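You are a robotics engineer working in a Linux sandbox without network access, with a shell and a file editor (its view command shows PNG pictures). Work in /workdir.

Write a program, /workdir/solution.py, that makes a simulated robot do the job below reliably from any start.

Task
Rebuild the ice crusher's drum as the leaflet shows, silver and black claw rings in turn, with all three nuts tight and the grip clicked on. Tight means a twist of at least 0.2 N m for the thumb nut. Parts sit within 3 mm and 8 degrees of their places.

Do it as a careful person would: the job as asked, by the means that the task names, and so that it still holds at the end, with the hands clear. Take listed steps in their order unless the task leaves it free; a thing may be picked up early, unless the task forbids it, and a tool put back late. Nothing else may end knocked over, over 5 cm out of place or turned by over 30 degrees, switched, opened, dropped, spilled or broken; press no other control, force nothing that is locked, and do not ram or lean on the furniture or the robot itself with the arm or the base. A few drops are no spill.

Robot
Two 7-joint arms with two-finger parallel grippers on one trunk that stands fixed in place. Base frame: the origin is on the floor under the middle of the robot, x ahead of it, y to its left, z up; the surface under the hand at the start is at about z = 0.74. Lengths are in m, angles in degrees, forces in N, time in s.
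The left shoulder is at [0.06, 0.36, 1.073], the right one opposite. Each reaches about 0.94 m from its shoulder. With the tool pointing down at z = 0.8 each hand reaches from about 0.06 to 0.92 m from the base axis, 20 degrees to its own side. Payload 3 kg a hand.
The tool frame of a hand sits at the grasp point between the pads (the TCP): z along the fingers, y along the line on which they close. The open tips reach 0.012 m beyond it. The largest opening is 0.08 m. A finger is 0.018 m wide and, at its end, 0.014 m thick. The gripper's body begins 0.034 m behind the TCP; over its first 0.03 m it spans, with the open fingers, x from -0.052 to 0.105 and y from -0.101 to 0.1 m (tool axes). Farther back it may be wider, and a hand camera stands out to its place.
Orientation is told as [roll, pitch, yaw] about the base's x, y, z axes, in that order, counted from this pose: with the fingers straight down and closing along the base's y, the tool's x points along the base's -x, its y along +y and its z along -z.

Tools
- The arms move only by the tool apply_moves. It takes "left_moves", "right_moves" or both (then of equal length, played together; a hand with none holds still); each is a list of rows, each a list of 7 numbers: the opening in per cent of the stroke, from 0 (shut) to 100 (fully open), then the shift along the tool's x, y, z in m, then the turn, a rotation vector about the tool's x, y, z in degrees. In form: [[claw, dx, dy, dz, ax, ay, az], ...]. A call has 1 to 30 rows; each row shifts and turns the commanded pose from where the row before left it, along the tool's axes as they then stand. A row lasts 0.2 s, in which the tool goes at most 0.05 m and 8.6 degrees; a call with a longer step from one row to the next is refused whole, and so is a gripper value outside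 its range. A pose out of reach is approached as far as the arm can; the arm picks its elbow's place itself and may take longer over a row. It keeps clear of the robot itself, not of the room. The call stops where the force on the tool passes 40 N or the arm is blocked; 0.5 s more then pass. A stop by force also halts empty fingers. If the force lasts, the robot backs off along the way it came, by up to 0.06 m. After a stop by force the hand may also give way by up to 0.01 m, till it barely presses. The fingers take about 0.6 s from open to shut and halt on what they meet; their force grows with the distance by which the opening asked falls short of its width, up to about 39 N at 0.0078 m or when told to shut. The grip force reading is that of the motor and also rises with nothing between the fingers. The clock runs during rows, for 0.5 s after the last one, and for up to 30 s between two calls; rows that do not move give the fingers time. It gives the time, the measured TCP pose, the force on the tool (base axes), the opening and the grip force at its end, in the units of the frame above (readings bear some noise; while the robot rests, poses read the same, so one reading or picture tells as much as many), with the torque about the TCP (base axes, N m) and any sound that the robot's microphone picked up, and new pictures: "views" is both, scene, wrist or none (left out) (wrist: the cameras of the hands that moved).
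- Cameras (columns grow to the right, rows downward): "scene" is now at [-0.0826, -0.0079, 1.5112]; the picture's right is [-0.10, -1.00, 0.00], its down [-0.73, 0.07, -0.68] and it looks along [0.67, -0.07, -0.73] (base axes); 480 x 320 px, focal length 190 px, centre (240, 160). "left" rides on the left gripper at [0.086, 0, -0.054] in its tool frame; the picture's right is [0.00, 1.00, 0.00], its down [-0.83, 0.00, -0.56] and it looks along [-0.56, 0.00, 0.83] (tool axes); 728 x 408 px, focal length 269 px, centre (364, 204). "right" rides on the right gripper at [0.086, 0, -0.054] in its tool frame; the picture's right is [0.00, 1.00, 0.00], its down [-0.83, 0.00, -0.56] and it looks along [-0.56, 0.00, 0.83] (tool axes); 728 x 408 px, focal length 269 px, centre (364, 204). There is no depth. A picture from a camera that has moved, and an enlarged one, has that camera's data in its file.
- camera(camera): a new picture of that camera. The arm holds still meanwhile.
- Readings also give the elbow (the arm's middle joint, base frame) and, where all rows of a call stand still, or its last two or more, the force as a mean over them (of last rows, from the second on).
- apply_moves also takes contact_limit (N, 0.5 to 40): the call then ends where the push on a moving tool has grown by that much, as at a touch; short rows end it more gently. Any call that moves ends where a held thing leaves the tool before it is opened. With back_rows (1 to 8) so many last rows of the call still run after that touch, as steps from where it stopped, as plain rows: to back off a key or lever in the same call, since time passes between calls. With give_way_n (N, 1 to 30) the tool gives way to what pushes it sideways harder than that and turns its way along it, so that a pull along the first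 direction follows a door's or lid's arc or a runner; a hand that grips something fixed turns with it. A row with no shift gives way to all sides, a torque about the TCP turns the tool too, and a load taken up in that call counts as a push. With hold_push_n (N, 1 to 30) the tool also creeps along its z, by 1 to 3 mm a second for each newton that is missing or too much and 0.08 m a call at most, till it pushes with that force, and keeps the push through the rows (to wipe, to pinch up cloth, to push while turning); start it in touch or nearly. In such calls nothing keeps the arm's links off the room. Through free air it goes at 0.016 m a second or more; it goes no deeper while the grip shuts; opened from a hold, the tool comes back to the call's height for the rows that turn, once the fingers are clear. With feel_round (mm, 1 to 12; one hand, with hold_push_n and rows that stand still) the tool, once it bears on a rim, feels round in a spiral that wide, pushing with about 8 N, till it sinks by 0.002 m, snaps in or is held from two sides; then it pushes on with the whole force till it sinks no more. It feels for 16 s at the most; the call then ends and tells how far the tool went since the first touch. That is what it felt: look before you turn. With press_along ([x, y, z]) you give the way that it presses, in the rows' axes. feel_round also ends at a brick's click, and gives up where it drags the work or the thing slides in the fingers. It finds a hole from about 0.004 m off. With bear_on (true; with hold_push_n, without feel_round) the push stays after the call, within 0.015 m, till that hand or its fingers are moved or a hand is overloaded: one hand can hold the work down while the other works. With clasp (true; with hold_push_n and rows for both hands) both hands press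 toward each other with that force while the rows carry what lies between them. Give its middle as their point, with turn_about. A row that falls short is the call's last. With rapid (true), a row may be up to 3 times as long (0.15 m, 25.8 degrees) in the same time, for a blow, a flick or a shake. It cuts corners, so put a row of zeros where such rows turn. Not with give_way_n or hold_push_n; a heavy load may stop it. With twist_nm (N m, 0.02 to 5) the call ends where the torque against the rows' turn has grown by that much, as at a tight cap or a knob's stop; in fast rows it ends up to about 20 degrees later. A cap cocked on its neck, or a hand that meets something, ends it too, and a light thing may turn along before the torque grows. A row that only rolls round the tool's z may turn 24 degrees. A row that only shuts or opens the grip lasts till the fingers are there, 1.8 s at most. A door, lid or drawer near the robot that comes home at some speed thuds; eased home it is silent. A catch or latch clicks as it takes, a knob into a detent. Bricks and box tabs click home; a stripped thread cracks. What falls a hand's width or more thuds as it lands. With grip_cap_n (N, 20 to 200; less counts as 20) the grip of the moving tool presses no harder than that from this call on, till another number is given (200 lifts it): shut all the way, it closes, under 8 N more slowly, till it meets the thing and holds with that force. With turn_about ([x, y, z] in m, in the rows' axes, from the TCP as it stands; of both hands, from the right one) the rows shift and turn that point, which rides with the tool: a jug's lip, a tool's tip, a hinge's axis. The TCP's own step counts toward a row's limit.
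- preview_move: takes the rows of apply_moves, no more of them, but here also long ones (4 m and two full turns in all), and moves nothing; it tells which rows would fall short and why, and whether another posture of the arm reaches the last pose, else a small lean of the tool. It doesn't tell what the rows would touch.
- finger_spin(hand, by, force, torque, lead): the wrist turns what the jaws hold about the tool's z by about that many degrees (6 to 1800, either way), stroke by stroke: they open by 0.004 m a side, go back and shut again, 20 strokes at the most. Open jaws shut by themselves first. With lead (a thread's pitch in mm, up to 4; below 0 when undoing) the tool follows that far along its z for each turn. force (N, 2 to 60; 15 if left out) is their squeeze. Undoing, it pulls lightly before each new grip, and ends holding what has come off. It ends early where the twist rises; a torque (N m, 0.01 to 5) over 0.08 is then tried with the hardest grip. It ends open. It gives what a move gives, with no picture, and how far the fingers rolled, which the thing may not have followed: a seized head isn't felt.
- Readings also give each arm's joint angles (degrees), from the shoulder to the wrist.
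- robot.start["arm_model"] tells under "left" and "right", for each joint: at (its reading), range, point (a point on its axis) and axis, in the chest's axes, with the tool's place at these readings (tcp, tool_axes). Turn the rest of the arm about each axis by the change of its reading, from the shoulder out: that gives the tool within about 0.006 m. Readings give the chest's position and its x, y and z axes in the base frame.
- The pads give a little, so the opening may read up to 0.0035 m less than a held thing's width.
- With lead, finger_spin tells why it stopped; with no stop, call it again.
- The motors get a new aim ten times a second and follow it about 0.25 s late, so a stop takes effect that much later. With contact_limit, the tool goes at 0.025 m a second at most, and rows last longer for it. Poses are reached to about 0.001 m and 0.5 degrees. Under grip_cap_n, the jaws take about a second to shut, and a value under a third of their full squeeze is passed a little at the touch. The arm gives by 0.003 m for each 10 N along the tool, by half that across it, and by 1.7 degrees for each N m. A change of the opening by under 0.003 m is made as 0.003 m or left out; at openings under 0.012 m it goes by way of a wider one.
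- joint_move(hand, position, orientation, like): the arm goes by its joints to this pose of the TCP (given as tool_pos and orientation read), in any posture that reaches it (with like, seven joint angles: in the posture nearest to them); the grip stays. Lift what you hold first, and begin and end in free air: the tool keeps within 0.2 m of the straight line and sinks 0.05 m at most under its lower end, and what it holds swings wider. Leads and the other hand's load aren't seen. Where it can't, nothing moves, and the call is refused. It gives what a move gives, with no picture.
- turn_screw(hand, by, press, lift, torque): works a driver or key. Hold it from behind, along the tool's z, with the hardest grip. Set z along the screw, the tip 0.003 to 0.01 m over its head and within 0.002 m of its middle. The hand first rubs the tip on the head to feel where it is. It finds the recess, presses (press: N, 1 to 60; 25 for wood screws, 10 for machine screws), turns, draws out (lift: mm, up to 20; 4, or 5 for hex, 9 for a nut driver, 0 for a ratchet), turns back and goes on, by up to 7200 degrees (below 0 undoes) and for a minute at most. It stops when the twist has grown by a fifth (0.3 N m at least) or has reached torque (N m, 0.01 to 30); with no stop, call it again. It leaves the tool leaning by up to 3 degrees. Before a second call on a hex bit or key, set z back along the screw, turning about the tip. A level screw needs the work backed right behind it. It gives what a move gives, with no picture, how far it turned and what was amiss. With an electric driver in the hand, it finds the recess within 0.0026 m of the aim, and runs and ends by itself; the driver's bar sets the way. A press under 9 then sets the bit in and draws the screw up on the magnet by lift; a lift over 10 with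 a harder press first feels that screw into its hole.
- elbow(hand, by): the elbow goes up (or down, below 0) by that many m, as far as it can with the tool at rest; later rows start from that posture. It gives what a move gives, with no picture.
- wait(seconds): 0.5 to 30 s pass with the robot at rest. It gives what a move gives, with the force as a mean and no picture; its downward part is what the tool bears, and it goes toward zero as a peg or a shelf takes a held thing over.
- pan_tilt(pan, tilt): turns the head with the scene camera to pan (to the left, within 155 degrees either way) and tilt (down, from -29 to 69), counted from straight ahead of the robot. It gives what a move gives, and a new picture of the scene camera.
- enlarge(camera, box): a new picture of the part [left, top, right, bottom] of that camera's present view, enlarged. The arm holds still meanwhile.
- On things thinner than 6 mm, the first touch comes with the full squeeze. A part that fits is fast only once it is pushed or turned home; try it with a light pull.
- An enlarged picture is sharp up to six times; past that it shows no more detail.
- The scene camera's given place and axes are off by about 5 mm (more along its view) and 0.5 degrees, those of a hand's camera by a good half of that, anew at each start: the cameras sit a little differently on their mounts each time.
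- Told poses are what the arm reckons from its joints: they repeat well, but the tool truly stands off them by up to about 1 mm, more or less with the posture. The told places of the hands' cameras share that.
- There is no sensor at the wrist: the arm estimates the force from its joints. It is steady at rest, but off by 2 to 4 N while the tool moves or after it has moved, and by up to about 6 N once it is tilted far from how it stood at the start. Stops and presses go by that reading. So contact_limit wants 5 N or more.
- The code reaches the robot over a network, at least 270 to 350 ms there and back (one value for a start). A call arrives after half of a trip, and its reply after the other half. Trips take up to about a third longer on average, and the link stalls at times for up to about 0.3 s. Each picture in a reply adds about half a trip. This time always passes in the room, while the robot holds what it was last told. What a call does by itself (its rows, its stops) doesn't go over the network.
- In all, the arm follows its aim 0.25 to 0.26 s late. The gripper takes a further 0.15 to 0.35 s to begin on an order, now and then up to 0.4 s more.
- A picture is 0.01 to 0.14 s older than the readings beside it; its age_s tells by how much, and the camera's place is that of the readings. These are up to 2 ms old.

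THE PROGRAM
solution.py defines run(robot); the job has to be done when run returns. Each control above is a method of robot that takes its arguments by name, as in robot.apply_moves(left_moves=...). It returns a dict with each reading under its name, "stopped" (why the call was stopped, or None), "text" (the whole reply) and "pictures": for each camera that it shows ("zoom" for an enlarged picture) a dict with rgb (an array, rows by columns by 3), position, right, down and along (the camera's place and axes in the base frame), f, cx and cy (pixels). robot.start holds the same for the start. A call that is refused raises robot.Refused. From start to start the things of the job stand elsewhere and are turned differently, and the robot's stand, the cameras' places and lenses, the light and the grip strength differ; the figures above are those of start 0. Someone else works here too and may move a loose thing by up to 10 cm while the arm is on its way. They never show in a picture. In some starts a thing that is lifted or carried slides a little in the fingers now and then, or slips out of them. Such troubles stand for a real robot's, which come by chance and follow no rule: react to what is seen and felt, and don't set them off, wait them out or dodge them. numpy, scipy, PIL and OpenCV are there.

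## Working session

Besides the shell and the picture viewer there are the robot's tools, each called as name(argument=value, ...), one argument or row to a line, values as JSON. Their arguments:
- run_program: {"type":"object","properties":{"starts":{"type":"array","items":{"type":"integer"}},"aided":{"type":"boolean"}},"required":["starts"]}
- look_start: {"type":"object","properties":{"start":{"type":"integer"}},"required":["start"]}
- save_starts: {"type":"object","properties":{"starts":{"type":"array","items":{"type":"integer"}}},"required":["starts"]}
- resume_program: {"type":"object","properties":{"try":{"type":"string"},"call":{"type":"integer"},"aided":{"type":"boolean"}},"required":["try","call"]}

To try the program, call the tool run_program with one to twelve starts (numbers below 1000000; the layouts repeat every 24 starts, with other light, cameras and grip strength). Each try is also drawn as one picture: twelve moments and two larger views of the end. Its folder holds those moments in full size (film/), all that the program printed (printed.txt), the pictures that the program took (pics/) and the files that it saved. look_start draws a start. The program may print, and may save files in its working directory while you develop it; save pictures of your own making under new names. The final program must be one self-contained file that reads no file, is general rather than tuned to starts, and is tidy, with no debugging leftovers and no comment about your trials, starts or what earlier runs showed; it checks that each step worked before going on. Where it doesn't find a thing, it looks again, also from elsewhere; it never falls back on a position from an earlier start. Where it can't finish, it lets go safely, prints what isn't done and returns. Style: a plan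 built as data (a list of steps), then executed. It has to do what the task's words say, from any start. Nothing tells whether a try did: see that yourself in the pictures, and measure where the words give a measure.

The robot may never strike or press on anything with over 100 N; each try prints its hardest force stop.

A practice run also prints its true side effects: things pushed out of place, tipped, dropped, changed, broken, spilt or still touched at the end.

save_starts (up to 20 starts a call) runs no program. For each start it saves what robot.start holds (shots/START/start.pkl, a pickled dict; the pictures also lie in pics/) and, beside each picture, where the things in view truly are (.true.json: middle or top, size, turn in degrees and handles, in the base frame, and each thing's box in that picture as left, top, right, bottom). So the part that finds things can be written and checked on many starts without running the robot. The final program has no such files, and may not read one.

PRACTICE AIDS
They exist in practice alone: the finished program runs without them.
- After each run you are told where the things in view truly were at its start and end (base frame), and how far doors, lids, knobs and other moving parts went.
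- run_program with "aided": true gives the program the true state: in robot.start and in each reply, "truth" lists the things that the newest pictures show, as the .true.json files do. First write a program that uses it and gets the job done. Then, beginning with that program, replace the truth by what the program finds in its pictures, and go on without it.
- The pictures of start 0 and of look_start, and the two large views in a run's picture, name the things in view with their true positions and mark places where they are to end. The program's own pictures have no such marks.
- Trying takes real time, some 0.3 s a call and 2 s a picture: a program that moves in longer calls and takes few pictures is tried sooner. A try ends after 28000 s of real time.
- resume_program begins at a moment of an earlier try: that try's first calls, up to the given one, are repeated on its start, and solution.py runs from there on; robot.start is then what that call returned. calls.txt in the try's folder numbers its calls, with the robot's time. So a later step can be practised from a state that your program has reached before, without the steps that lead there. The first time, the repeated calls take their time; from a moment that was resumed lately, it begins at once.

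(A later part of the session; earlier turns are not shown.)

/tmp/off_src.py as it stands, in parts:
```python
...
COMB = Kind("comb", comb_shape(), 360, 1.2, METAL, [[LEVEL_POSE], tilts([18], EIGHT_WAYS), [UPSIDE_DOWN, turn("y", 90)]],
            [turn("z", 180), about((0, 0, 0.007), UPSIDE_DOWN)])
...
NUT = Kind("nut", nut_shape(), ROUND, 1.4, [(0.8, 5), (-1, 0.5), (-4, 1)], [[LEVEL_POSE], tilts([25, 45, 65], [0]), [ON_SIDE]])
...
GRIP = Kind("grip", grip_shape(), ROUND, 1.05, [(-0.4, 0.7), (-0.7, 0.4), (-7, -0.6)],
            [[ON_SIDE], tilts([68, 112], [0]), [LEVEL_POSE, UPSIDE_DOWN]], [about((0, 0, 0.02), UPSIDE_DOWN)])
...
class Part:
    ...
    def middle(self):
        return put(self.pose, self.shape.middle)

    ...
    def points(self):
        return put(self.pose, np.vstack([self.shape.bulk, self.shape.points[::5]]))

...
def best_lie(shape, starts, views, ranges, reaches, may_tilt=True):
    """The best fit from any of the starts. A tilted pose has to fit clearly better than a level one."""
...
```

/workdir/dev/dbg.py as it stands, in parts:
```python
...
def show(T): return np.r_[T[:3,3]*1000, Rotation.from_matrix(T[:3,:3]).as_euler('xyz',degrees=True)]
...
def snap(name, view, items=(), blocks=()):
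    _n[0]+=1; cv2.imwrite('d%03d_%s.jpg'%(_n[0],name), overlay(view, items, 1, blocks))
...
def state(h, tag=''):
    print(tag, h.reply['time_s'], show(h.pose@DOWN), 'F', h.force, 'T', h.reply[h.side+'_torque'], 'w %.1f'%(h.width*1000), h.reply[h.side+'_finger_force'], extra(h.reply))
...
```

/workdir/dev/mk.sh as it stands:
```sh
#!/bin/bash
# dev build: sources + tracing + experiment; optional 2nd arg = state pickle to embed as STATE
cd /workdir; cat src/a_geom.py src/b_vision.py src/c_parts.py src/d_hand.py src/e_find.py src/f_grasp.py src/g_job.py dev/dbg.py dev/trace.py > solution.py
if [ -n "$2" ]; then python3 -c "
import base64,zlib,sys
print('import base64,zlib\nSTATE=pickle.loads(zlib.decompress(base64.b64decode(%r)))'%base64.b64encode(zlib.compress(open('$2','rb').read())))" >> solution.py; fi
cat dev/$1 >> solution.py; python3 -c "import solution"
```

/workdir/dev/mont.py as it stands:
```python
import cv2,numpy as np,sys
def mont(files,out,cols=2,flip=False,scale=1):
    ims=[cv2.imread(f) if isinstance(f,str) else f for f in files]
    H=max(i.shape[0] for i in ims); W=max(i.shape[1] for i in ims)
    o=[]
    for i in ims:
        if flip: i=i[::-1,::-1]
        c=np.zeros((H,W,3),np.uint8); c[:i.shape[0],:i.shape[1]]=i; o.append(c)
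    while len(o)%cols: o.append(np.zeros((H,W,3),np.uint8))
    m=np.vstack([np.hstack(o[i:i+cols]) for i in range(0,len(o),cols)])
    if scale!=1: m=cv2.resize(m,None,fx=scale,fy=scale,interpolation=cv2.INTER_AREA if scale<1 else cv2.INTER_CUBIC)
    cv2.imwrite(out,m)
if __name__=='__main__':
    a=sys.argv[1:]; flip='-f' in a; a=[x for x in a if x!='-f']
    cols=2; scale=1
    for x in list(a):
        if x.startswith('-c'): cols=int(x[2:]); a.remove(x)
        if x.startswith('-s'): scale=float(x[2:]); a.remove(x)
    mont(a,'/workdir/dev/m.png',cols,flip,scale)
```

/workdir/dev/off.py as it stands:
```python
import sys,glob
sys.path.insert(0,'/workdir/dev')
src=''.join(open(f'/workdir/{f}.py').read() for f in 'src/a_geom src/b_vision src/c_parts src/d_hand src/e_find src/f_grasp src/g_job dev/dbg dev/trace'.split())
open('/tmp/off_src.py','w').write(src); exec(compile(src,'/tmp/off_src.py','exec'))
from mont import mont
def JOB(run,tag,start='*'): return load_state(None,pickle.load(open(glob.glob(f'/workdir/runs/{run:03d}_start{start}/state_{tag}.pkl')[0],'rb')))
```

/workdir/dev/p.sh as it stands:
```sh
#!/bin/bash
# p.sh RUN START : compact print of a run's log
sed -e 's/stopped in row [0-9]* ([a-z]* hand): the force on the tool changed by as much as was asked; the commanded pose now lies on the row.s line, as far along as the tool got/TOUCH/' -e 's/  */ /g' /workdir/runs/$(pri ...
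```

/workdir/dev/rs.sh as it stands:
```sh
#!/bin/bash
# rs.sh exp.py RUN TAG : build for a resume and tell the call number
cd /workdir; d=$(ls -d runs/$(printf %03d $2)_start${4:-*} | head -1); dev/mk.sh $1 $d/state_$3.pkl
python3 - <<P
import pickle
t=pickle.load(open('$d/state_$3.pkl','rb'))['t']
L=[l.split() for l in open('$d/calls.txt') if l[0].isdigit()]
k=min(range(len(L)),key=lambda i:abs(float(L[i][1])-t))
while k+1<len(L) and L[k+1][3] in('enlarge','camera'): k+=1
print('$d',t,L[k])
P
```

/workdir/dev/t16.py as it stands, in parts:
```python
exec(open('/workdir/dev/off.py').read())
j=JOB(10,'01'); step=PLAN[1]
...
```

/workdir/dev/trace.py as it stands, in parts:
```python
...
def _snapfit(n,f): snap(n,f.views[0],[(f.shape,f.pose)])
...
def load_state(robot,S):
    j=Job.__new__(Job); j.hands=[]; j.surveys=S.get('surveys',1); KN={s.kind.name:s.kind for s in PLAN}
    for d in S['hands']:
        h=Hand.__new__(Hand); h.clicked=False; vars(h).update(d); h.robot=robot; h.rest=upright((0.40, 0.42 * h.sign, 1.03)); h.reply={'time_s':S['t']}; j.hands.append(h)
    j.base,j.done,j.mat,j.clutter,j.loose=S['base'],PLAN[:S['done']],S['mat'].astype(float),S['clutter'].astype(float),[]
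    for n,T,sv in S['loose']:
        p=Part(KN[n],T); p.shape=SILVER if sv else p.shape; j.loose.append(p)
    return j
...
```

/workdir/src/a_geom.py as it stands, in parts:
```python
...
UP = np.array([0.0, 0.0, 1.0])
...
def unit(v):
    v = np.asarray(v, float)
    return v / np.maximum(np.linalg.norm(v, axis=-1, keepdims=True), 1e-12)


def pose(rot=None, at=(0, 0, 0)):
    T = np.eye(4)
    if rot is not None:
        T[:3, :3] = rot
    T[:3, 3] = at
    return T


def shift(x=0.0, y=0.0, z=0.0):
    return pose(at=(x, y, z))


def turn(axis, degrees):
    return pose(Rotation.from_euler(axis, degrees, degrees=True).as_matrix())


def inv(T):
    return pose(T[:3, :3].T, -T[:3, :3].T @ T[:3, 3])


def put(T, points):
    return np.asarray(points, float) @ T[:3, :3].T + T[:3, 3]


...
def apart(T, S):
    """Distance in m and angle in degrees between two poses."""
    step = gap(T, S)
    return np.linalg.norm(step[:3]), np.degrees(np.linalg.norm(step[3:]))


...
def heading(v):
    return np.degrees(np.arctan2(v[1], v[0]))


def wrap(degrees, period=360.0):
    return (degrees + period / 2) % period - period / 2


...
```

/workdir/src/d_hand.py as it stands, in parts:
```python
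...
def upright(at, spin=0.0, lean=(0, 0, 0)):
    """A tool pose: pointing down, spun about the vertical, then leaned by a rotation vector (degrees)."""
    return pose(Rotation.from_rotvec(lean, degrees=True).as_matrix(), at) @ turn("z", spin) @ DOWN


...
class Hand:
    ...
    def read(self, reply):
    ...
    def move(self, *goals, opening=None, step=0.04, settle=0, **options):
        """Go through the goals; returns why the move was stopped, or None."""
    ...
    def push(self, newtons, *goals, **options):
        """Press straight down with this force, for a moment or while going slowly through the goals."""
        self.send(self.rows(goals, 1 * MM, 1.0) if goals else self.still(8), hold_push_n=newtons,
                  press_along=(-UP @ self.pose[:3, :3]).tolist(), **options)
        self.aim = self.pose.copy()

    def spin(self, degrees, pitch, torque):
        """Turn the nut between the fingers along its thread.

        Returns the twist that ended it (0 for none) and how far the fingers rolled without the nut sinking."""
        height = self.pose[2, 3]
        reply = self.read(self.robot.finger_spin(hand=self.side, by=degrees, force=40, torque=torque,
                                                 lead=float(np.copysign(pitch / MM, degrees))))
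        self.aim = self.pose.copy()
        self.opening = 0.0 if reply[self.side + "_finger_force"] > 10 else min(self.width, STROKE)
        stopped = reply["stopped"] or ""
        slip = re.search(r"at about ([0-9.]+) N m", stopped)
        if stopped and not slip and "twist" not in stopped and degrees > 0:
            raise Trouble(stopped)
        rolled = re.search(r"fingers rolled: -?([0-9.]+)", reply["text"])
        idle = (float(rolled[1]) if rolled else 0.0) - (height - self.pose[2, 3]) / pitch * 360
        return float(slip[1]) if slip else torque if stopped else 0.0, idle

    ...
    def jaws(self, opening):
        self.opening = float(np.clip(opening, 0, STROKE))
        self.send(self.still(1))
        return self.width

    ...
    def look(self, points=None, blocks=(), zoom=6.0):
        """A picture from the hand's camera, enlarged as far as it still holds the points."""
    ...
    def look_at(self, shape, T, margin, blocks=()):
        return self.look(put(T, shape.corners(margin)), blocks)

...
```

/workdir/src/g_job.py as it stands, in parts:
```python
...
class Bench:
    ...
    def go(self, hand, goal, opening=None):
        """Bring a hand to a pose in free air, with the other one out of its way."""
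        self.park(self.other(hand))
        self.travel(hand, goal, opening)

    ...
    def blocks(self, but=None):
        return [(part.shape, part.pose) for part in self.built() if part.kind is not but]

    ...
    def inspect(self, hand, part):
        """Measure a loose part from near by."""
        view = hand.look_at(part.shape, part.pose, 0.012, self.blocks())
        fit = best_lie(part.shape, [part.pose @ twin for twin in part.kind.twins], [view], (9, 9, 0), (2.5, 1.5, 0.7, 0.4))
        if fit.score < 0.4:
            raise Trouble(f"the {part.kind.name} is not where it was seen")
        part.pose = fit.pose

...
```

```bash
cd /workdir && for s in 8; do echo "=== $s"; dev/p.sh 20 $s 170 | grep -v -E "^ (base|inhand|check|inspect) 0\.[5-9]|^ spin|^ on post|^ check 0.[12]" | head -70; done; ls runs/020_start8 | tail -32 | tr '\n' ' '
```

```text
=== 8
mount left [-1.67 1.02 3.88 -0.13 0.14 -0.13] 0.82
mount right [ 0.92 -1.17 -0.28 -0.2 -0.13 -0.06] 0.79
survey 53s [707.29 -84.27 766.76 0.07 -0.04 -89.87] bush:50 top :43 ring:39 comb:36 ringS:36 ringS:33 ring:32 nut:29 ringS:28 ring:25 cran:22 comb:21 nut:20 comb:17 comb:
86s silver ring 1: left at [769.51 105.03 771.42] spin 8 [-0.06 0.12] in part [ 0. 0. 18.5] lean 0 open 38 crowd 0.0
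121s comb 1: right at [ 475.68 -391.93 753.93] spin 116 [-0.25 0.03] in part [ 0. -28. 14.] lean 0 open 28 crowd 0.0
 ! r 146s [ 680.1 -131.6 870.6] F [-0.2 0.3 0.3] w 22.4 heard: thud
153s black ring 2: left at [672.86 64.92 771.19] spin -67 [ 0.18 -0.07] in part [ 0. 0. 18.5] lean 0 open 38 crowd 0.0
184s comb 2: right at [ 571.4 -201.64 766.3 ] spin 92 [-0.13 -0.03] in part [ 0. -22. 14.] lean 0 open 28 crowd 0.0
217s silver ring 3: left at [565.91 205.01 770.81] spin 60 [-0.12 0.11] in part [ 0. 0. 18.5] lean 0 open 38 crowd 0.0
250s comb 3: right at [ 734.47 -368.81 765.96] spin 86 [-0.46 -0.34] in part [ 0. -22. 14.] lean 0 open 28 crowd 0.0
283s black ring 4: left at [553.75 55.31 771.39] spin -89 [ 0.02 -0.31] in part [ 0. 0. 18.5] lean 0 open 38 crowd 0.0
319s comb 4: right at [ 617.36 -355.68 766.68] spin 162 [ -4.82 -14.16] in part [ 0. 29.07 14.73] lean 15 open 28 crowd 0.0
360s silver ring 5: left at [816.02 229.62 771.11] spin 93 [0.13 0.83] in part [ 0. 0. 18.5] lean 0 open 38 crowd 0.0
398s comb 5: right at [ 463.58 -276.48 756.55] spin 151 [-0.1 -0.32] in part [ 0. 0. 14.] lean 0 open 80 crowd 0.0
433s black ring 6: left at [672.94 240.73 771.63] spin 90 [ 0.11 -0.06] in part [ 0. 0. 19.5] lean 0 open 38 crowd 0.4
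479s comb 6: right at [ 802.89 -211.89 770.78] spin 17 [0.13 0. ] in part [ 0. 27. 16.5] lean 0 open 28 crowd 14.9
504s top plate: right at [ 644.05 -188.82 766.24] spin 92 [0.08 0.03] in part [ 47. -30. 14.5] lean 0 open 30 crowd 0.5
535s bush: right at [ 618.35 -136.96 776.54] spin 42 [-0.21 -0.23] in part [ 0. 0. 16.] lean 0 open 35 crowd 0.3
bush: the fingers did not get hold of the part
survey 609s [707.26 -83.41 765.52 0. 0. -90.01] bush:32 nut:29 cran:21 nut:19 nut:14 grip:7
609s bush: right at [ 548.8 -159.99 772.96] spin 43 [-0.24 0.24] in part [ 0. 0. 11.5] lean 0 open 40 crowd 0.0
 ! short r 660s [707.9 -84.4 876.9 0. 0.3 60.1] goal [707.24 -84.41 873.87 0.05 0.04 59.91] [ 13.7 40.7 11.5 88.8 -9.8 51.7 -31.5] 
 ! r 672s [708.3 -84.7 886.1] F [-0.5 1.5 1.8] w 16.1 TOUCH
 ! r 674s [708.3 -84.5 885.2] F [-0.4 1.1 4.2] w 16.1 TOUCH
 ! r 677s [710. -84.4 884.9] F [-1.7 1.5 6.6] w 16.1 stopped in row 9 (right hand): the force on the tool passed its limit at 46 N (the readings are from after the stop);
678s first rod nut: right at [466.99 -79.39 755.78] spin 93 [-0.05 -0.01] in part [ 0. 0. 14.] lean 0 open 39 crowd 0.0
 ! r 700s [ 738.4 -131.1 879.2] F [-0.1 0.4 1.4] w 26.0 TOUCH
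first rod nut: it does not run down its thread
1068s second rod nut: right at [ 553.11 -365.71 765.47] spin 36 [-0.21 0.15] in part [ 0. 0. 14.] lean 0 open 39 crowd 0.0
 ! r 1090s [ 677.9 -131.9 879.6] F [0.5 1.4 1.2] w 25.5 TOUCH
1286s crank: right at [556.61 -86.27 767.44] spin 59 [0.6 0.4] in part [ 0. 0. 14.] lean 0 open 36 crowd 0.0
 check 0.47 [ 0.72 -0. 0.84 0.61 -0.41 0.02]
1309s thumb nut: right at [ 477.77 -148.46 755.81] spin -7 [-0.12 -0.08] in part [ 0. 0. 14.] lean 0 open 34 crowd 0.1
 ! r 1333s [707.3 -85.3 913.2] F [-1.1 -0.5 -1.1] w 25.5 TOUCH
 check 0.30 [-0.12 0.05 0.39 0.55 -0.76 -0.05]
thumb nut: it is not on its seat
grip: there is no way to take the grip
grip: the crank's pin is not to be seen
grip: the crank's pin is not to be seen
grip: the crank's pin is not to be seen
grip: the crank's pin is not to be seen
grip: the crank's pin is not to be seen
Stopped: the grip could not be put in place. Not done: grip.
d078_base.jpg d079_check.jpg d080_inspect.jpg d081_inhand.jpg d082_base.jpg d083_check.jpg d084_base.jpg d085_check.jpg d086_check.jpg film film.png pics printed.txt solution.py state_01.pkl state_02.pkl state_03.pkl state_04.pkl state_05.pkl state_06.pkl state_07.pkl state_08.pkl state_09.pkl state_10.pkl state_11.pkl state_12.pkl state_13.pkl state_14.pkl state_15.pkl state_16.pkl state_17.pkl state_18.pkl 
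```

```bash
cd /workdir && ls runs/020_start2 | grep -E "inspect|map" | tail -12 | tr '\n' ' '; ls runs/020_start5 | grep -E "inspect|map" | tail -6| tr '\n' ' '; ls runs/020_start3 | grep -E "inspect|map" | tail -6| tr '\n' ' ';  ls runs/020_start8 | grep -E "map" | tr '\n' ' '; python3 dev/mont.py -c3 $(ls runs/020_start2/*inspect* | tail -2) $(ls runs/020_start5/*inspect* | tail -3) runs/020_start8/d079_check.jpg runs/020_start8/d082_base.jpg runs/020_start8/d083_check.jpg runs/020_start8/d085_check.jpg
```

```text
d075_inspect.jpg d079_inspect.jpg d083_map.jpg d084_inspect.jpg d088_map.jpg d089_inspect.jpg d093_map.jpg d094_inspect.jpg d098_map.jpg d099_inspect.jpg d103_map.jpg d104_inspect.jpg d068_map.jpg d069_inspect.jpg d073_map.jpg d074_inspect.jpg d078_map.jpg d079_inspect.jpg d106_inspect.jpg d114_map.jpg d119_map.jpg d124_map.jpg d129_map.jpg d134_map.jpg d004_map.jpg d061_map.jpg 
```

View /workdir/dev/m.png

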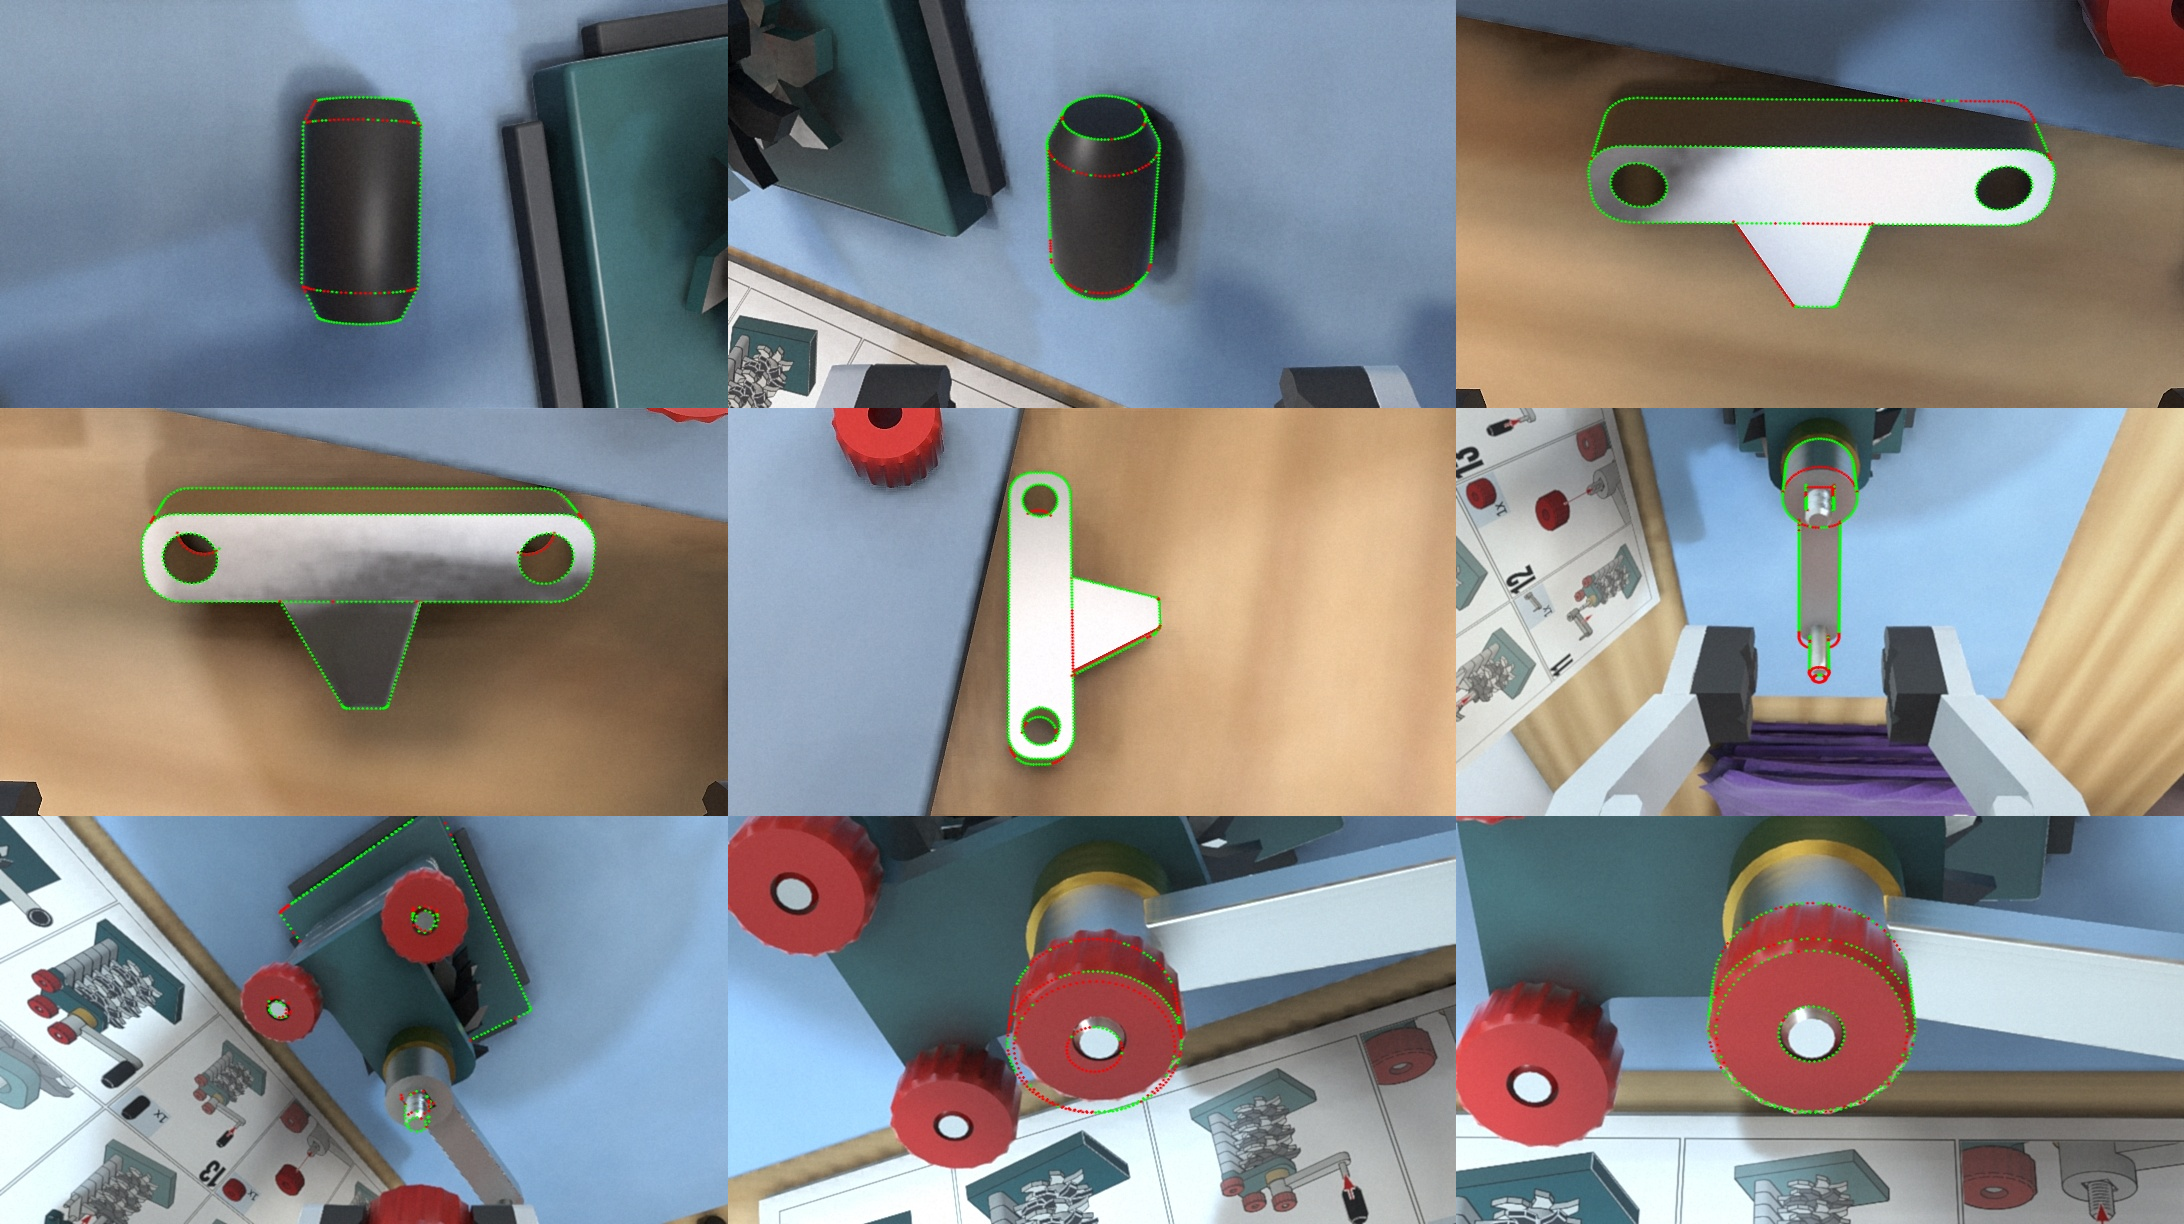

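```bash
cd /workdir && for s in 0 2 3 8; do echo "=== $s"; dev/p.sh 20 $s 200 | sed -n '/first rod nut: [rl]/,$p' | grep -E "^ spin|^ on post|nut:|^ base|^ check 0.[3-9]" | grep -v survey | sed -e 's/fingers rolled//; s/stopped: the twist at the wrist rose to the torque asked for/ROSE/; s/\] \[[^]]*\]/]/' | awk '/^ base/{if(nb++>0)next} !/^ base/{nb=0} {print}' | cut -c1-130 | head -42; done
```

```text
=== 0
989s first rod nut: right at [ 453.5 -272.74 753.3 ] spin 61 [0.17 0.04] in part [ 0. 0. 14.] lean 0 open 39 crowd 0.0
 base 0.78 [707.23 -37.23 765.07 -0.14 -0.14 -90. ]
 on post at 101.3
 spin 1083s [738.1 -82.3 876.7] : 1060.0 strokes: 7
 spin 1146s [738.2 -82. 874.4] : 900.0 strokes: 6
 spin 1169s [738.6 -81.8 874.4] : 18.0 strokes: 2 ROSE
 spin 1203s [737.3 -81.8 874.5] : 450.0 strokes: 4
 check 0.71 [-0.58 0.15 -0.32 -0.2 0.56 1. ]
1205s second rod nut: right at [ 601.51 -149.99 767. ] spin 68 [-0.06 0.18] in part [ 0. 0. 14.] lean 0 open 39 crowd 0.0
 base 0.71 [706.93 -37.25 765.06 -0.21 -0.08 -90.19]
 on post at 101.4
 spin 1300s [677.2 -82.6 876.9] : 1060.0 strokes: 7
 spin 1362s [677.2 -82.5 874.3] : 910.0 strokes: 6
 spin 1386s [677.2 -83. 874.6] : 32.0 strokes: 2 ROSE
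 spin 1418s [677.5 -82.5 874.6] : 270.0 strokes: 4 stopped: it turns too hard, or the strokes slip, at about 0.57 N m
 check 0.72 [-0.35 0.13 -0.53 0.45 -0.06 1.45]
 base 0.81 [707.11 -36.61 765.76 0.02 0.13 -90.77]
 on post at 108.7
 check 0.52 [ 0.48 -0.72 0.92 -0.48 -0.03 0.03]
1586s thumb nut: right at [ 456.74 -121.2 754.27] spin 70 [0.02 0.11] in part [ 0. 0. 14.] lean 0 open 39 crowd 0.0
 base 0.68 [706.9 -37.37 765.8 -0.14 -0.02 -90.61]
 on post at 132.7
 spin 1676s [707.9 -35.4 909.1] : 1060.0 strokes: 7
 spin 1738s [707.7 -35.6 906.1] : 900.0 strokes: 6
 spin 1764s [707.9 -35.8 905.2] : 136.0 strokes: 3 ROSE
 spin 1807s [708.2 -35. 905.3] : 450.0 strokes: 4
 check 0.74 [ 0.06 -0.2 -0.84 -0.08 -0.4 -0.23]
 base 0.56 [707.94 -36.98 766.21 0.25 -0.13 -90.25]
 on post at 118.8
 check 0.83 [-0.08 0.44 -0.13 0.23 -0.1 0.83]
=== 2
748s first rod nut: right at [ 480.3 -104.63 752.19] spin 72 [0.13 0.08] in part [ 0. 0. 14.] lean 0 open 39 crowd 0.0
 base 0.67 [707.34 62.28 765.17 0.2 -0.22 -90.06]
 on post at 101.3
 spin 836s [738.6 17.6 876.5] : 1050.0 strokes: 7
 spin 901s [738.1 18. 873.3] : 900.0 strokes: 6
 spin 924s [738.6 16.9 873.4] : 37.0 strokes: 2 ROSE
 spin 954s [738.3 16.8 873.4] : 229.0 strokes: 4 stopped: it turns too hard, or the strokes slip, at about 0.60 N m
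 check 0.68 [ 0.04 0.13 -0.91 -0.23 -0.27 0.43]
956s second rod nut: right at [452.55 -13.37 752.54] spin 73 [-0.17 0.16] in part [ 0. 0. 14.] lean 0 open 39 crowd 0.0
 base 0.57 [706.94 61.84 766.09 -0.17 -0.03 -90.29]
 on post at 100.4
 spin 1052s [678.5 17.8 875.9] : 1060.0 strokes: 7
 spin 1115s [678.6 16.9 873.9] : 900.0 strokes: 6
 spin 1139s [678.5 17.4 873.6] : 27.0 strokes: 2 ROSE
 spin 1173s [678.6 16.7 873.1] : 450.0 strokes: 4
 check 0.78 [-0.29 -0.31 -0.15 -0.45 0.05 -0.84]
 base 0.68 [707.58 64.37 766.03 -0.01 0.23 -89.9 ]
=== 3
856s first rod nut: right at [548.5 -97.76 765.59] spin 59 [0.18 0.12] in part [ 0. 0. 14.] lean 0 open 39 crowd 0.0
 base 0.73 [709.52 14.08 765.14 -0.23 -0.25 -89.99]
 on post at 101.4
 spin 948s [738.9 -32.9 875.4] : 1040.0 strokes: 7
 spin 1012s [739. -32.7 871.9] : 900.0 strokes: 6
 spin 1036s [739.1 -33.1 872. ] : 32.0 strokes: 2 ROSE
 spin 1069s [739.3 -31.9 872.4] : 450.0 strokes: 4
 check 0.80 [-0.11 0.1 -0.95 -0.85 -0.11 -0.28]
1071s second rod nut: right at [462.02 -94.21 753.06] spin 74 [0.28 0.06] in part [ 0. 0. 14.] lean 0 open 39 crowd 0.0
 base 0.51 [709.39 12.68 766.53 -0.15 -0.27 -89.82]
 on post at 99.7
 spin 1177s [679.1 -31.5 874.8] : 1070.0 strokes: 7
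 spin 1240s [679.9 -33.5 873.1] : 645.0 strokes: 6
 spin 1267s [678.8 -32.7 872.7] : 196.0 strokes: 3 ROSE
 spin 1307s [679.4 -32.9 872.2] : 335.0 strokes: 5 stopped: it turns too hard, or the strokes slip, at about 0.45 N m
second rod nut: the force on the tool changed by as much as was asked; the commanded pose is now the measured one
 base 0.62 [708.95 15.54 766.04 -0.19 0.02 -89.79]
 check 0.72 [-0.39 0.46 -1. -0.54 -0. 0.86]
 spin 1394s [679. -31.7 873.9] : 115.0 strokes: 5 ROSE
 spin 1429s [679.2 -31. 873.4] : 450.0 strokes: 4
 check 0.73 [-0.65 -0.04 -1.58 -0.07 0.09 -0.38]
 base 0.80 [708.8 16.22 765.15 -0.23 0.15 -90.21]
 on post at 108.8
 check 0.89 [ 0.63 -0.05 -0.06 1.21 -2.66 -0.22]
1816s thumb nut: right at [ 460.05 -148.4 752.88] spin 72 [0.04 0.12] in part [ 0. 0. 14.] lean 0 open 39 crowd 0.0
 base 0.57 [709.86 14.67 766.16 -0.15 0.01 -90.57]
 on post at 130.4
 spin 1920s [708.9 16. 907.5] : 1050.0 strokes: 7
 spin 1983s [709. 15.5 903.9] : 900.0 strokes: 6
 spin 2008s [709.2 15.6 903. ] : 135.0 strokes: 3 ROSE
 spin 2052s [708.9 14.4 903.2] : 450.0 strokes: 4
 check 0.76 [-0.48 0.37 -2.07 0.13 -0.41 -1.22]
 base 0.90 [709.7 16.21 765.31 0.02 0.07 -90.4 ]
=== 8
678s first rod nut: right at [466.99 -79.39 755.78] spin 93 [-0.05 -0.01] in part [ 0. 0. 14.] lean 0 open 39 crowd 0.0
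 base 0.60 [708.08 -84.12 765.33 0.13 -0.05 -89.95]
 on post at 101.2
 spin 767s [ 738.2 -131.7 875.3] : 1070.0 strokes: 7
 spin 848s [ 737.4 -132.1 876.5] : 720.0 strokes: 5
 spin 886s [ 737.5 -132.4 875.2] : 327.0 strokes: 4 ROSE
 spin 899s [ 737.5 -132.5 875.2] : 1.0 strokes: 2 ROSE
 spin 953s [ 737.7 -132.6 878.4] : -720.0 strokes: 5
first rod nut: it does not run down its thread
 base 0.67 [706.1 -84.22 765.8 -0.19 -0.18 -90.01]
 check 0.80 [-0.19 0.28 1.3 -0.09 0.33 0.28]
 spin 1032s [ 737.7 -132.9 873.5] : 684.0 strokes: 7 ROSE
 spin 1066s [ 737.7 -132.5 873. ] : 450.0 strokes: 4
 check 0.80 [ 0.15 0.37 -1.58 -0.6 -0.02 1.04]
1068s second rod nut: right at [ 553.11 -365.71 765.47] spin 36 [-0.21 0.15] in part [ 0. 0. 14.] lean 0 open 39 crowd 0.0
 base 0.67 [707.53 -84.29 764.57 0.17 -0.14 -89.98]
 on post at 102.0
 spin 1154s [ 677.1 -132.9 875. ] : 1050.0 strokes: 7
 spin 1218s [ 677. -133. 871.7] : 900.0 strokes: 6
 spin 1254s [ 677. -132.5 871.7] : 184.0 strokes: 4 ROSE
 spin 1284s [ 676.3 -132.5 870.2] : 188.0 strokes: 4 ROSE
 check 0.81 [-0.16 0.27 -0.08 -0.58 0.01 -0.73]
 base 0.72 [707.42 -84.81 765.18 0.07 -0.39 -89.33]
 on post at 108.9
 check 0.47 [ 0.72 -0. 0.84 0.61 -0.41 0.02]
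1309s thumb nut: right at [ 477.77 -148.46 755.81] spin -7 [-0.12 -0.08] in part [ 0. 0. 14.] lean 0 open 34 crowd 0.1
 base 0.74 [706.71 -84.88 765.88 -0.15 -0.29 -89.36]
 on post at 134.1
 spin 1398s [707.6 -84.8 910.4] : 1050.0 strokes: 7
 spin 1463s [707.8 -84.8 905.6] : 900.0 strokes: 6
 spin 1508s [707.5 -85.2 904.8] : 364.0 strokes: 5 ROSE
 spin 1543s [707.5 -84.8 905.1] : 450.0 strokes: 4
 check 0.30 [-0.12 0.05 0.39 0.55 -0.76 -0.05]
thumb nut: it is not on its seat
 base 0.62 [706.6 -83.68 765.62 0.05 -0.03 -89.37]
 check 0.81 [ 0.02 0.39 -1.68 -0.4 -0.29 -0.06]
 spin 1574s [707.1 -84.7 904.4] : 1.0 strokes: 2 ROSE
 spin 1619s [707.7 -84.9 904.9] : 450.0 strokes: 4
 check 0.76 [ 0.13 0.43 -1.93 -0.45 -0.46 1.03]
```

```bash
cd /workdir && cat > dev/t24.py <<'E'
exec(open('/workdir/dev/off.py').read())
ims=[]
for s in (3,8,5,2):
    j=JOB(20,'01',s); V=pickle.load(open(f'/workdir/runs/020_start{s}/d003_views.pkl','rb'))
    parts=[p for p in j.loose if p.kind is GRIP]+([min((p for p in j.loose if p.kind is NUT),key=lambda p:p.middle[1])] if s==5 else [])
    for p in parts:
        print(s,p.kind.name,show(p.pose),'rel base',show(inv(j.base)@p.pose))
        rgb,cam,told,f,c=min(V,key=lambda v:np.linalg.norm(v[1][:3,3]-p.middle+(0.05,0,0)))
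        l=put(inv(cam),p.middle); u=l[:2]/l[2]*f+c
        M=np.float32([[3,0,364-3*u[0]],[0,3,204-3*u[1]]]); ims.append(cv2.warpAffine(rgb[:,:,::-1],M,(728,408),flags=cv2.INTER_CUBIC))
ims.append(cv2.resize(cv2.imread('/workdir/runs/020_start8/d004_map.jpg')[100:600,150:1042],(728,408)))
cv2.imwrite('/workdir/dev/m.png',np.vstack([np.hstack(ims[:3]),np.hstack(ims[3:6])]))
E
python3 dev/t24.py
```

```text
3 grip [816.17 -53.44 760.05 -89.92  18.38  62.57] rel base [ 69.23 107.36  -5.21 -89.92  18.38 152.42]
8 grip [586.1  318.16 750.12  89.9  -18.28 -10.33] rel base [-402.49 -120.94  -15.9    89.9   -18.28   79.64]
5 grip [745.69 153.18 766.61  95.03 -21.99 142.68] rel base [ -87.19   37.77    0.86   95.03  -21.99 -127.37]
5 nut [ 776.54 -282.36  746.65   29.08   -7.93   14.04] rel base [348.38  68.17 -19.09  29.08  -7.93 103.98]
2 grip [ 758.55  161.54  759.51   89.94   17.72 -101.86] rel base [-96.88  50.1   -5.34  89.94  17.72 -11.88]
```

View /workdir/dev/m.png

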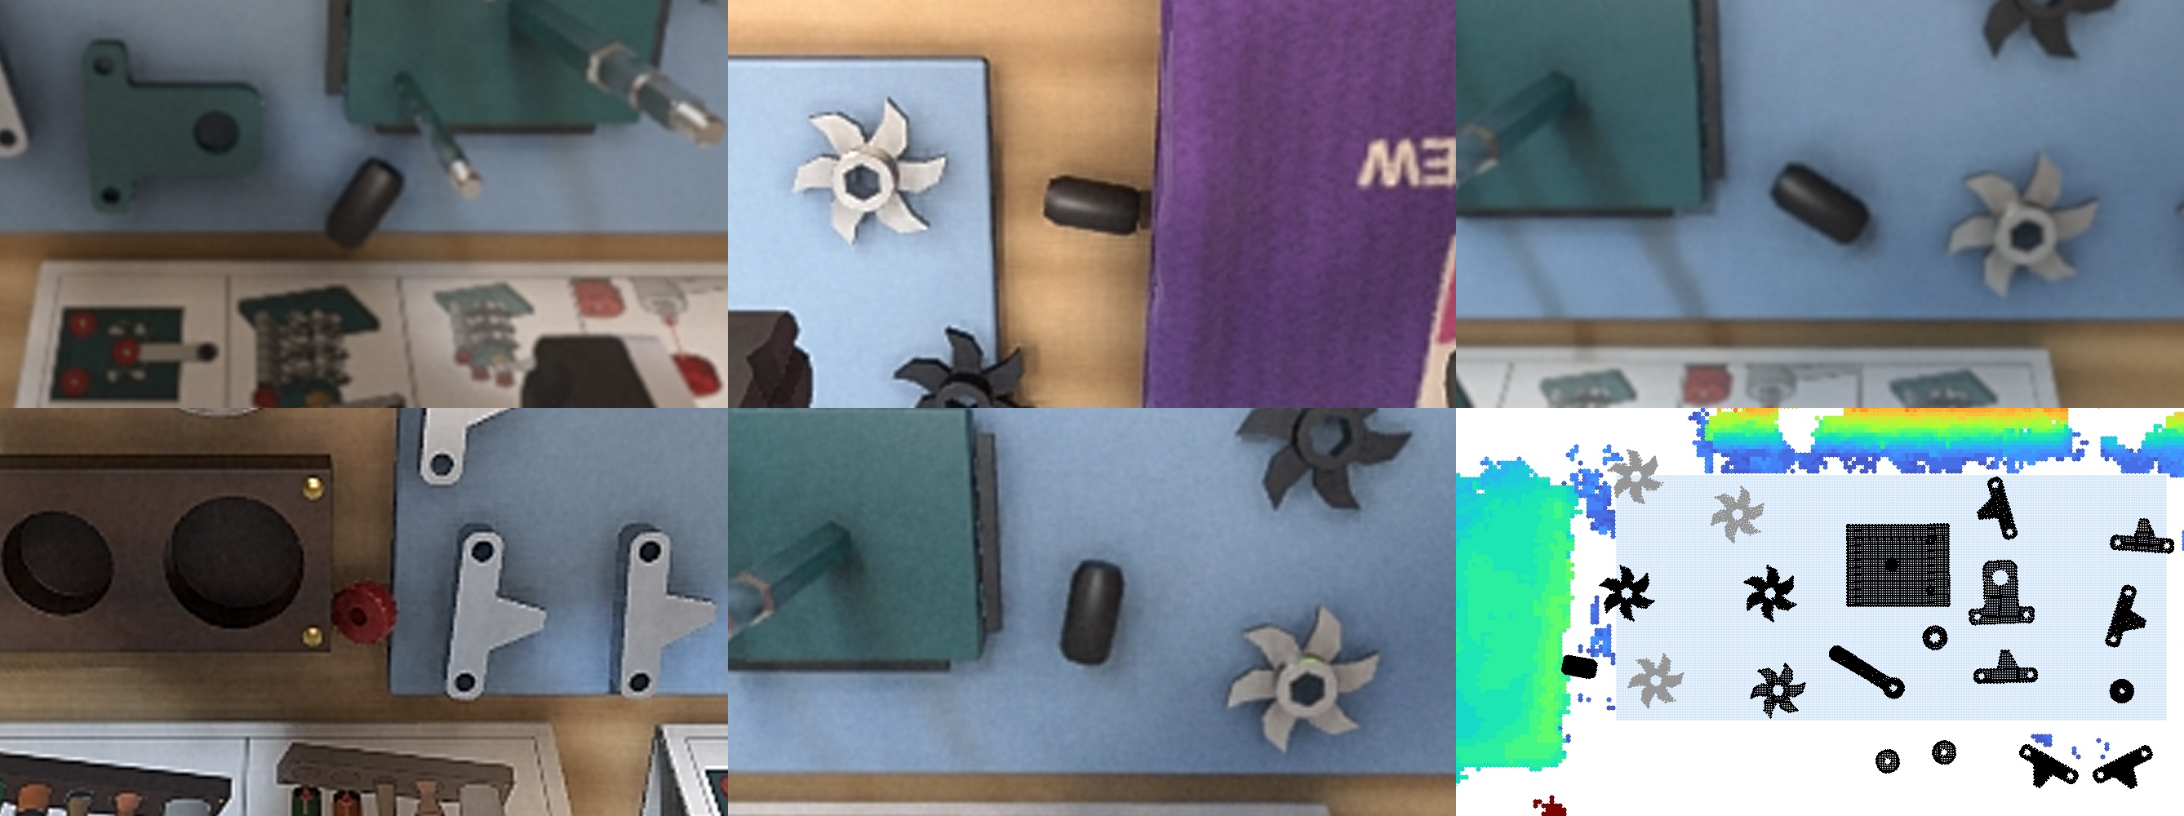

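```bash
cd /workdir && cat > dev/e8.py <<'E'
def drag(job,hand,part,at,way,n,spin):
    top=put(part.pose,at); top[2]=part.points()[:,2].max()
    tool=upright(top+0.012*UP,spin)
    job.go(hand,shift(z=0.06)@tool,0.045); 
    old=part.pose.copy(); job.inspect(hand,part); top=put(part.pose,at); top[2]=part.points()[:,2].max(); tool=upright(top+0.012*UP,spin); old=part.pose.copy()
    hand.move(shift(z=0.003)@tool,opening=0.0,settle=4,step=0.01)
    hand.push(n); state(hand,'pressed')
    hand.push(n,shift(*way)@hand.aim); state(hand,'dragged')
    hand.move(shift(z=0.06)@hand.aim,opening=0.0,settle=1); hand.jaws(0.06)
    v=hand.look_at(part.shape,shift(*np.array(way)/2)@old,0.03,job.blocks())
    f=max((best_lie(part.shape,[shift(*np.array(way)*k)@old@turn('z',a)],[v],(9,9,0),(2.5,1.5,0.7,0.4)) for k in (0,0.5,1) for a in (-15,0,15)),key=lambda f:f.score)
    _snapfit('after',f); part.pose=f.pose
    print('DRAG',part.kind.name,n,np.array(way)*1000,'moved',(put(f.pose,part.shape.middle)-put(old,part.shape.middle))*1000,'turn %.0f'%apart(f.pose,old)[1],'%.2f'%f.score)
def run(robot):
    job=load_state(robot,STATE); L,R=job.hands
    near=lambda k,p:min((q for q in job.loose if q.kind is k),key=lambda q:np.linalg.norm(q.middle[:2]-p))
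    drag(job,R,near(COMB,(0.49,-0.059)),(-0.003,0,0.014),(-0.025,0,0),6,10)
    c=near(COMB,(0.562,-0.159))
    drag(job,R,c,(-0.003,0,0.014),(0.02,0,0),6,10)
    drag(job,R,c,(-0.003,0,0.014),(0.0,0.02,0),12,10)
    drag(job,R,near(NUT,(0.526,0.061)),(0,0,0.012),(0.02,0,0),6,40)
    g=near(GRIP,(0.75,0.15)); ax=unit(g.pose[:3,2]*(1,1,0)); ax*=np.sign(ax[1])
    drag(job,L,g,(0,0,0.02),ax*0.02,6,90)
    drag(job,L,g,(0,0,0.02),np.cross(ax,UP)*-0.02*np.sign(np.cross(ax,UP)[0]),6,90)
    # skewed pinch
    sp=heading(unit(g.pose[:3,2]*(1,1,0))); sp=90+wrap(sp+45-90,180); print('axis',heading(g.pose[:3,2]),'spin',sp)
    tool=upright(g.middle+0.004*UP,sp); job.go(L,shift(z=0.06)@tool,0.06); L.move(tool,contact_limit=8,step=0.01,settle=1); L.jaws(0); state(L,'skew')
    L.move(shift(z=0.05)@tool,settle=1); state(L,'up'); snap('skew',L.look(put(L.pose,[[0.03,0.04,0.02],[-0.03,-0.04,-0.02]])))
    L.move(tool,contact_limit=8,step=0.01); L.jaws(0.04); L.move(shift(z=0.1)@tool)
E
dev/rs.sh e8.py 20 01 5
```

```text
runs/020_start5 115.3 ['58', '115.7', 's', 'enlarge']
```

resume_program(
  try="020_start5",
  call=58,
  aided=true,
)

```text
start 5: the program crashed; ended at 144 s after 12 calls; force stops 0; side effects: none; picture: runs/021_start5/film.png
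truly, at the start (base frame, m): silver claw ring middle [0.508, 0.395, 0.756], turned -160.0 degrees; comb piece middle [0.562, -0.159, 0.759], turned -87.0 degrees; black claw ring middle [0.668, 0.255, 0.759], turned -73.0 degrees; comb piece middle [0.53, -0.233, 0.759], turned 56.0 degrees; silver claw ring middle [0.77, 0.355, 0.759], turned -56.0 degrees; comb piece middle [0.677, -0.247, 0.759], turned -92.0 degrees; black claw ring middle [0.578, 0.237, 0.759], turned 178.0 degrees; comb piece middle [0.49, -0.059, 0.747], turned 12.0 degrees; silver claw ring middle [0.77, 0.255, 0.759], turned -22.0 degrees; comb piece middle [0.772, -0.159, 0.759], turned -86.0 degrees; black claw ring middle [0.668, 0.355, 0.759], turned -5.0 degrees; comb piece middle [0.774, -0.231, 0.759], turned -93.0 degrees; top plate middle [0.763, -0.079, 0.757], turned -90.0 degrees; brass bush middle [0.488, -0.15, 0.751], turned 49.0 degrees; crank arm middle [0.523, 0.153, 0.767], turned -166.0 degrees; thumb nut middle [0.526, 0.061, 0.758], turned 18.0 degrees
truly, at the end (base frame, m): silver claw ring middle [0.508, 0.395, 0.756], turned -160.0 degrees; comb piece middle [0.632, -0.165, 0.759], turned -87.0 degrees; black claw ring middle [0.668, 0.255, 0.759], turned -73.0 degrees; comb piece middle [0.53, -0.233, 0.759], turned 56.0 degrees; silver claw ring middle [0.77, 0.355, 0.759], turned -56.0 degrees; comb piece middle [0.677, -0.247, 0.759], turned -92.0 degrees; black claw ring middle [0.578, 0.237, 0.759], turned 178.0 degrees; comb piece middle [0.466, -0.058, 0.747], turned 12.0 degrees; silver claw ring middle [0.708, 0.065, 0.773], turned -90.0 degrees; comb piece middle [0.772, -0.159, 0.759], turned -86.0 degrees; black claw ring middle [0.668, 0.355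, 0.759], turned -5.0 degrees; comb piece middle [0.774, -0.231, 0.759], turned -93.0 degrees; top plate middle [0.763, -0.079, 0.757], turned -90.0 degrees; brass bush middle [0.488, -0.15, 0.751], turned 49.0 degrees; crank arm middle [0.523, 0.153, 0.767], turned -166.0 degrees; thumb nut middle [0.526, 0.061, 0.758], turned 18.0 degrees
  inspect 0.85 [501.13 -55.09 740.28   0.13  -0.15  11.7 ] 
   push 6 {} [498.8 -55.8 769. ] -> [499.  -55.4 766.6] [1.4 1.2 5.2] 
pressed 129.2 [499.  -55.4 766.6   0.   -0.1  10.1] F [1.4 1.2 5.2] T [-0.12, 0.08, 0.21] w 0.0 29.5 []
   push 6 {} [499.  -55.4 766.6] -> [474.8 -54.7 766.5] [2.5 0.7 6.6] 
dragged 135.1 [474.8 -54.7 766.5   0.   -0.2  10.1] F [2.5 0.7 6.6] T [-0.14, 0.01, 0.08] w 0.0 29.3 []
DRAG comb 6 [-25.   0.   0.] moved [-24.42   0.63  -0.04] turn 0 0.76
  inspect 0.22 [ 572.21 -178.61  752.71   -0.59   -0.77   95.09] 
Traceback (most recent call last):
  File "solution.py", line 1673, in run
    drag(job,R,c,(-0.003,0,0.014),(0.02,0,0),6,10)
    ~~~~^^^^^^^^^^^^^^^^^^^^^^^^^^^^^^^^^^^^^^^^^^
  File "solution.py", line 1659, in drag
    old=part.pose.copy(); job.inspect(hand,part); top=put(part.pose,at); top[2]=part.points()[:,2].max(); tool=upright(top+0.012*UP,spin); old=part.pose.copy()
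                          ~~~~~~~~~~~^^^^^^^^^^^
  File "solution.py", line 1576, in g
    try: r=f(self,*a,**k)
           ~^^^^^^^^^^^^^
  File "solution.py", line 1155, in inspect
    raise Trouble(f"the {part.kind.name} is not where it was seen")
<run_path>.Trouble: the comb is not where it was seen
```

```bash
cd /workdir && dev/p.sh 21 5 200 | grep -v "^ push"; python3 dev/mont.py -c4 -s0.7 runs/021_start5/*after* runs/021_start5/*skew*
```

```text
 inspect 0.85 [501.13 -55.09 740.28 0.13 -0.15 11.7 ] 
pressed 129.2 [499. -55.4 766.6 0. -0.1 10.1] F [1.4 1.2 5.2] T [-0.12, 0.08, 0.21] w 0.0 29.5 []
dragged 135.1 [474.8 -54.7 766.5 0. -0.2 10.1] F [2.5 0.7 6.6] T [-0.14, 0.01, 0.08] w 0.0 29.3 []
DRAG comb 6 [-25. 0. 0.] moved [-24.42 0.63 -0.04] turn 0 0.76
 inspect 0.22 [ 572.21 -178.61 752.71 -0.59 -0.77 95.09] 
Traceback (most recent call last):
 File "solution.py", line 1673, in run
 drag(job,R,c,(-0.003,0,0.014),(0.02,0,0),6,10)
 ~~~~^^^^^^^^^^^^^^^^^^^^^^^^^^^^^^^^^^^^^^^^^^
 File "solution.py", line 1659, in drag
 old=part.pose.copy(); job.inspect(hand,part); top=put(part.pose,at); top[2]=part.points()[:,2].max(); tool=upright(top+0.012*UP,spin); old=part.pose.copy()
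 ~~~~~~~~~~~^^^^^^^^^^^
 File "solution.py", line 1576, in g
 try: r=f(self,*a,**k)
 ~^^^^^^^^^^^^^
 File "solution.py", line 1155, in inspect
 raise Trouble(f"the {part.kind.name} is not where it was seen")
<run_path>.Trouble: the comb is not where it was seen[ WARN:0@0.007] global loadsave.cpp:275 findDecoder imread_('runs/021_start5/*skew*'): can't open/read file: check file path/integrity
Traceback (most recent call last):
  File "/workdir/dev/mont.py", line 19, in <module>
    mont(a,'/workdir/dev/m.png',cols,flip,scale)
    ~~~~^^^^^^^^^^^^^^^^^^^^^^^^^^^^^^^^^^^^^^^^
  File "/workdir/dev/mont.py", line 4, in mont
    H=max(i.shape[0] for i in ims); W=max(i.shape[1] for i in ims)
  File "/workdir/dev/mont.py", line 4, in <genexpr>
    H=max(i.shape[0] for i in ims); W=max(i.shape[1] for i in ims)
          ^^^^^^^
AttributeError: 'NoneType' object has no attribute 'shape'
```

```bash
cd /workdir && python3 - <<'E'
s=open('dev/e8.py').read()
s=s.replace("def run(robot):","_drag=drag\ndef drag(*a):\n    try: _drag(*a)\n    except Trouble as t: print('TROUBLE',t)\ndef run(robot):")
s=s.replace("    drag(job,R,near(COMB,(0.49,-0.059)),(-0.003,0,0.014),(-0.025,0,0),6,10)\n","").replace("near(COMB,(0.562,-0.159))","near(COMB,(0.677,-0.247))").replace("(0.02,0,0),6,10)","(-0.02,0,0),6,10)")
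open('dev/e8.py','w').write(s)
E
dev/rs.sh e8.py 20 01 5
```

```text
runs/020_start5 115.3 ['58', '115.7', 's', 'enlarge']
```

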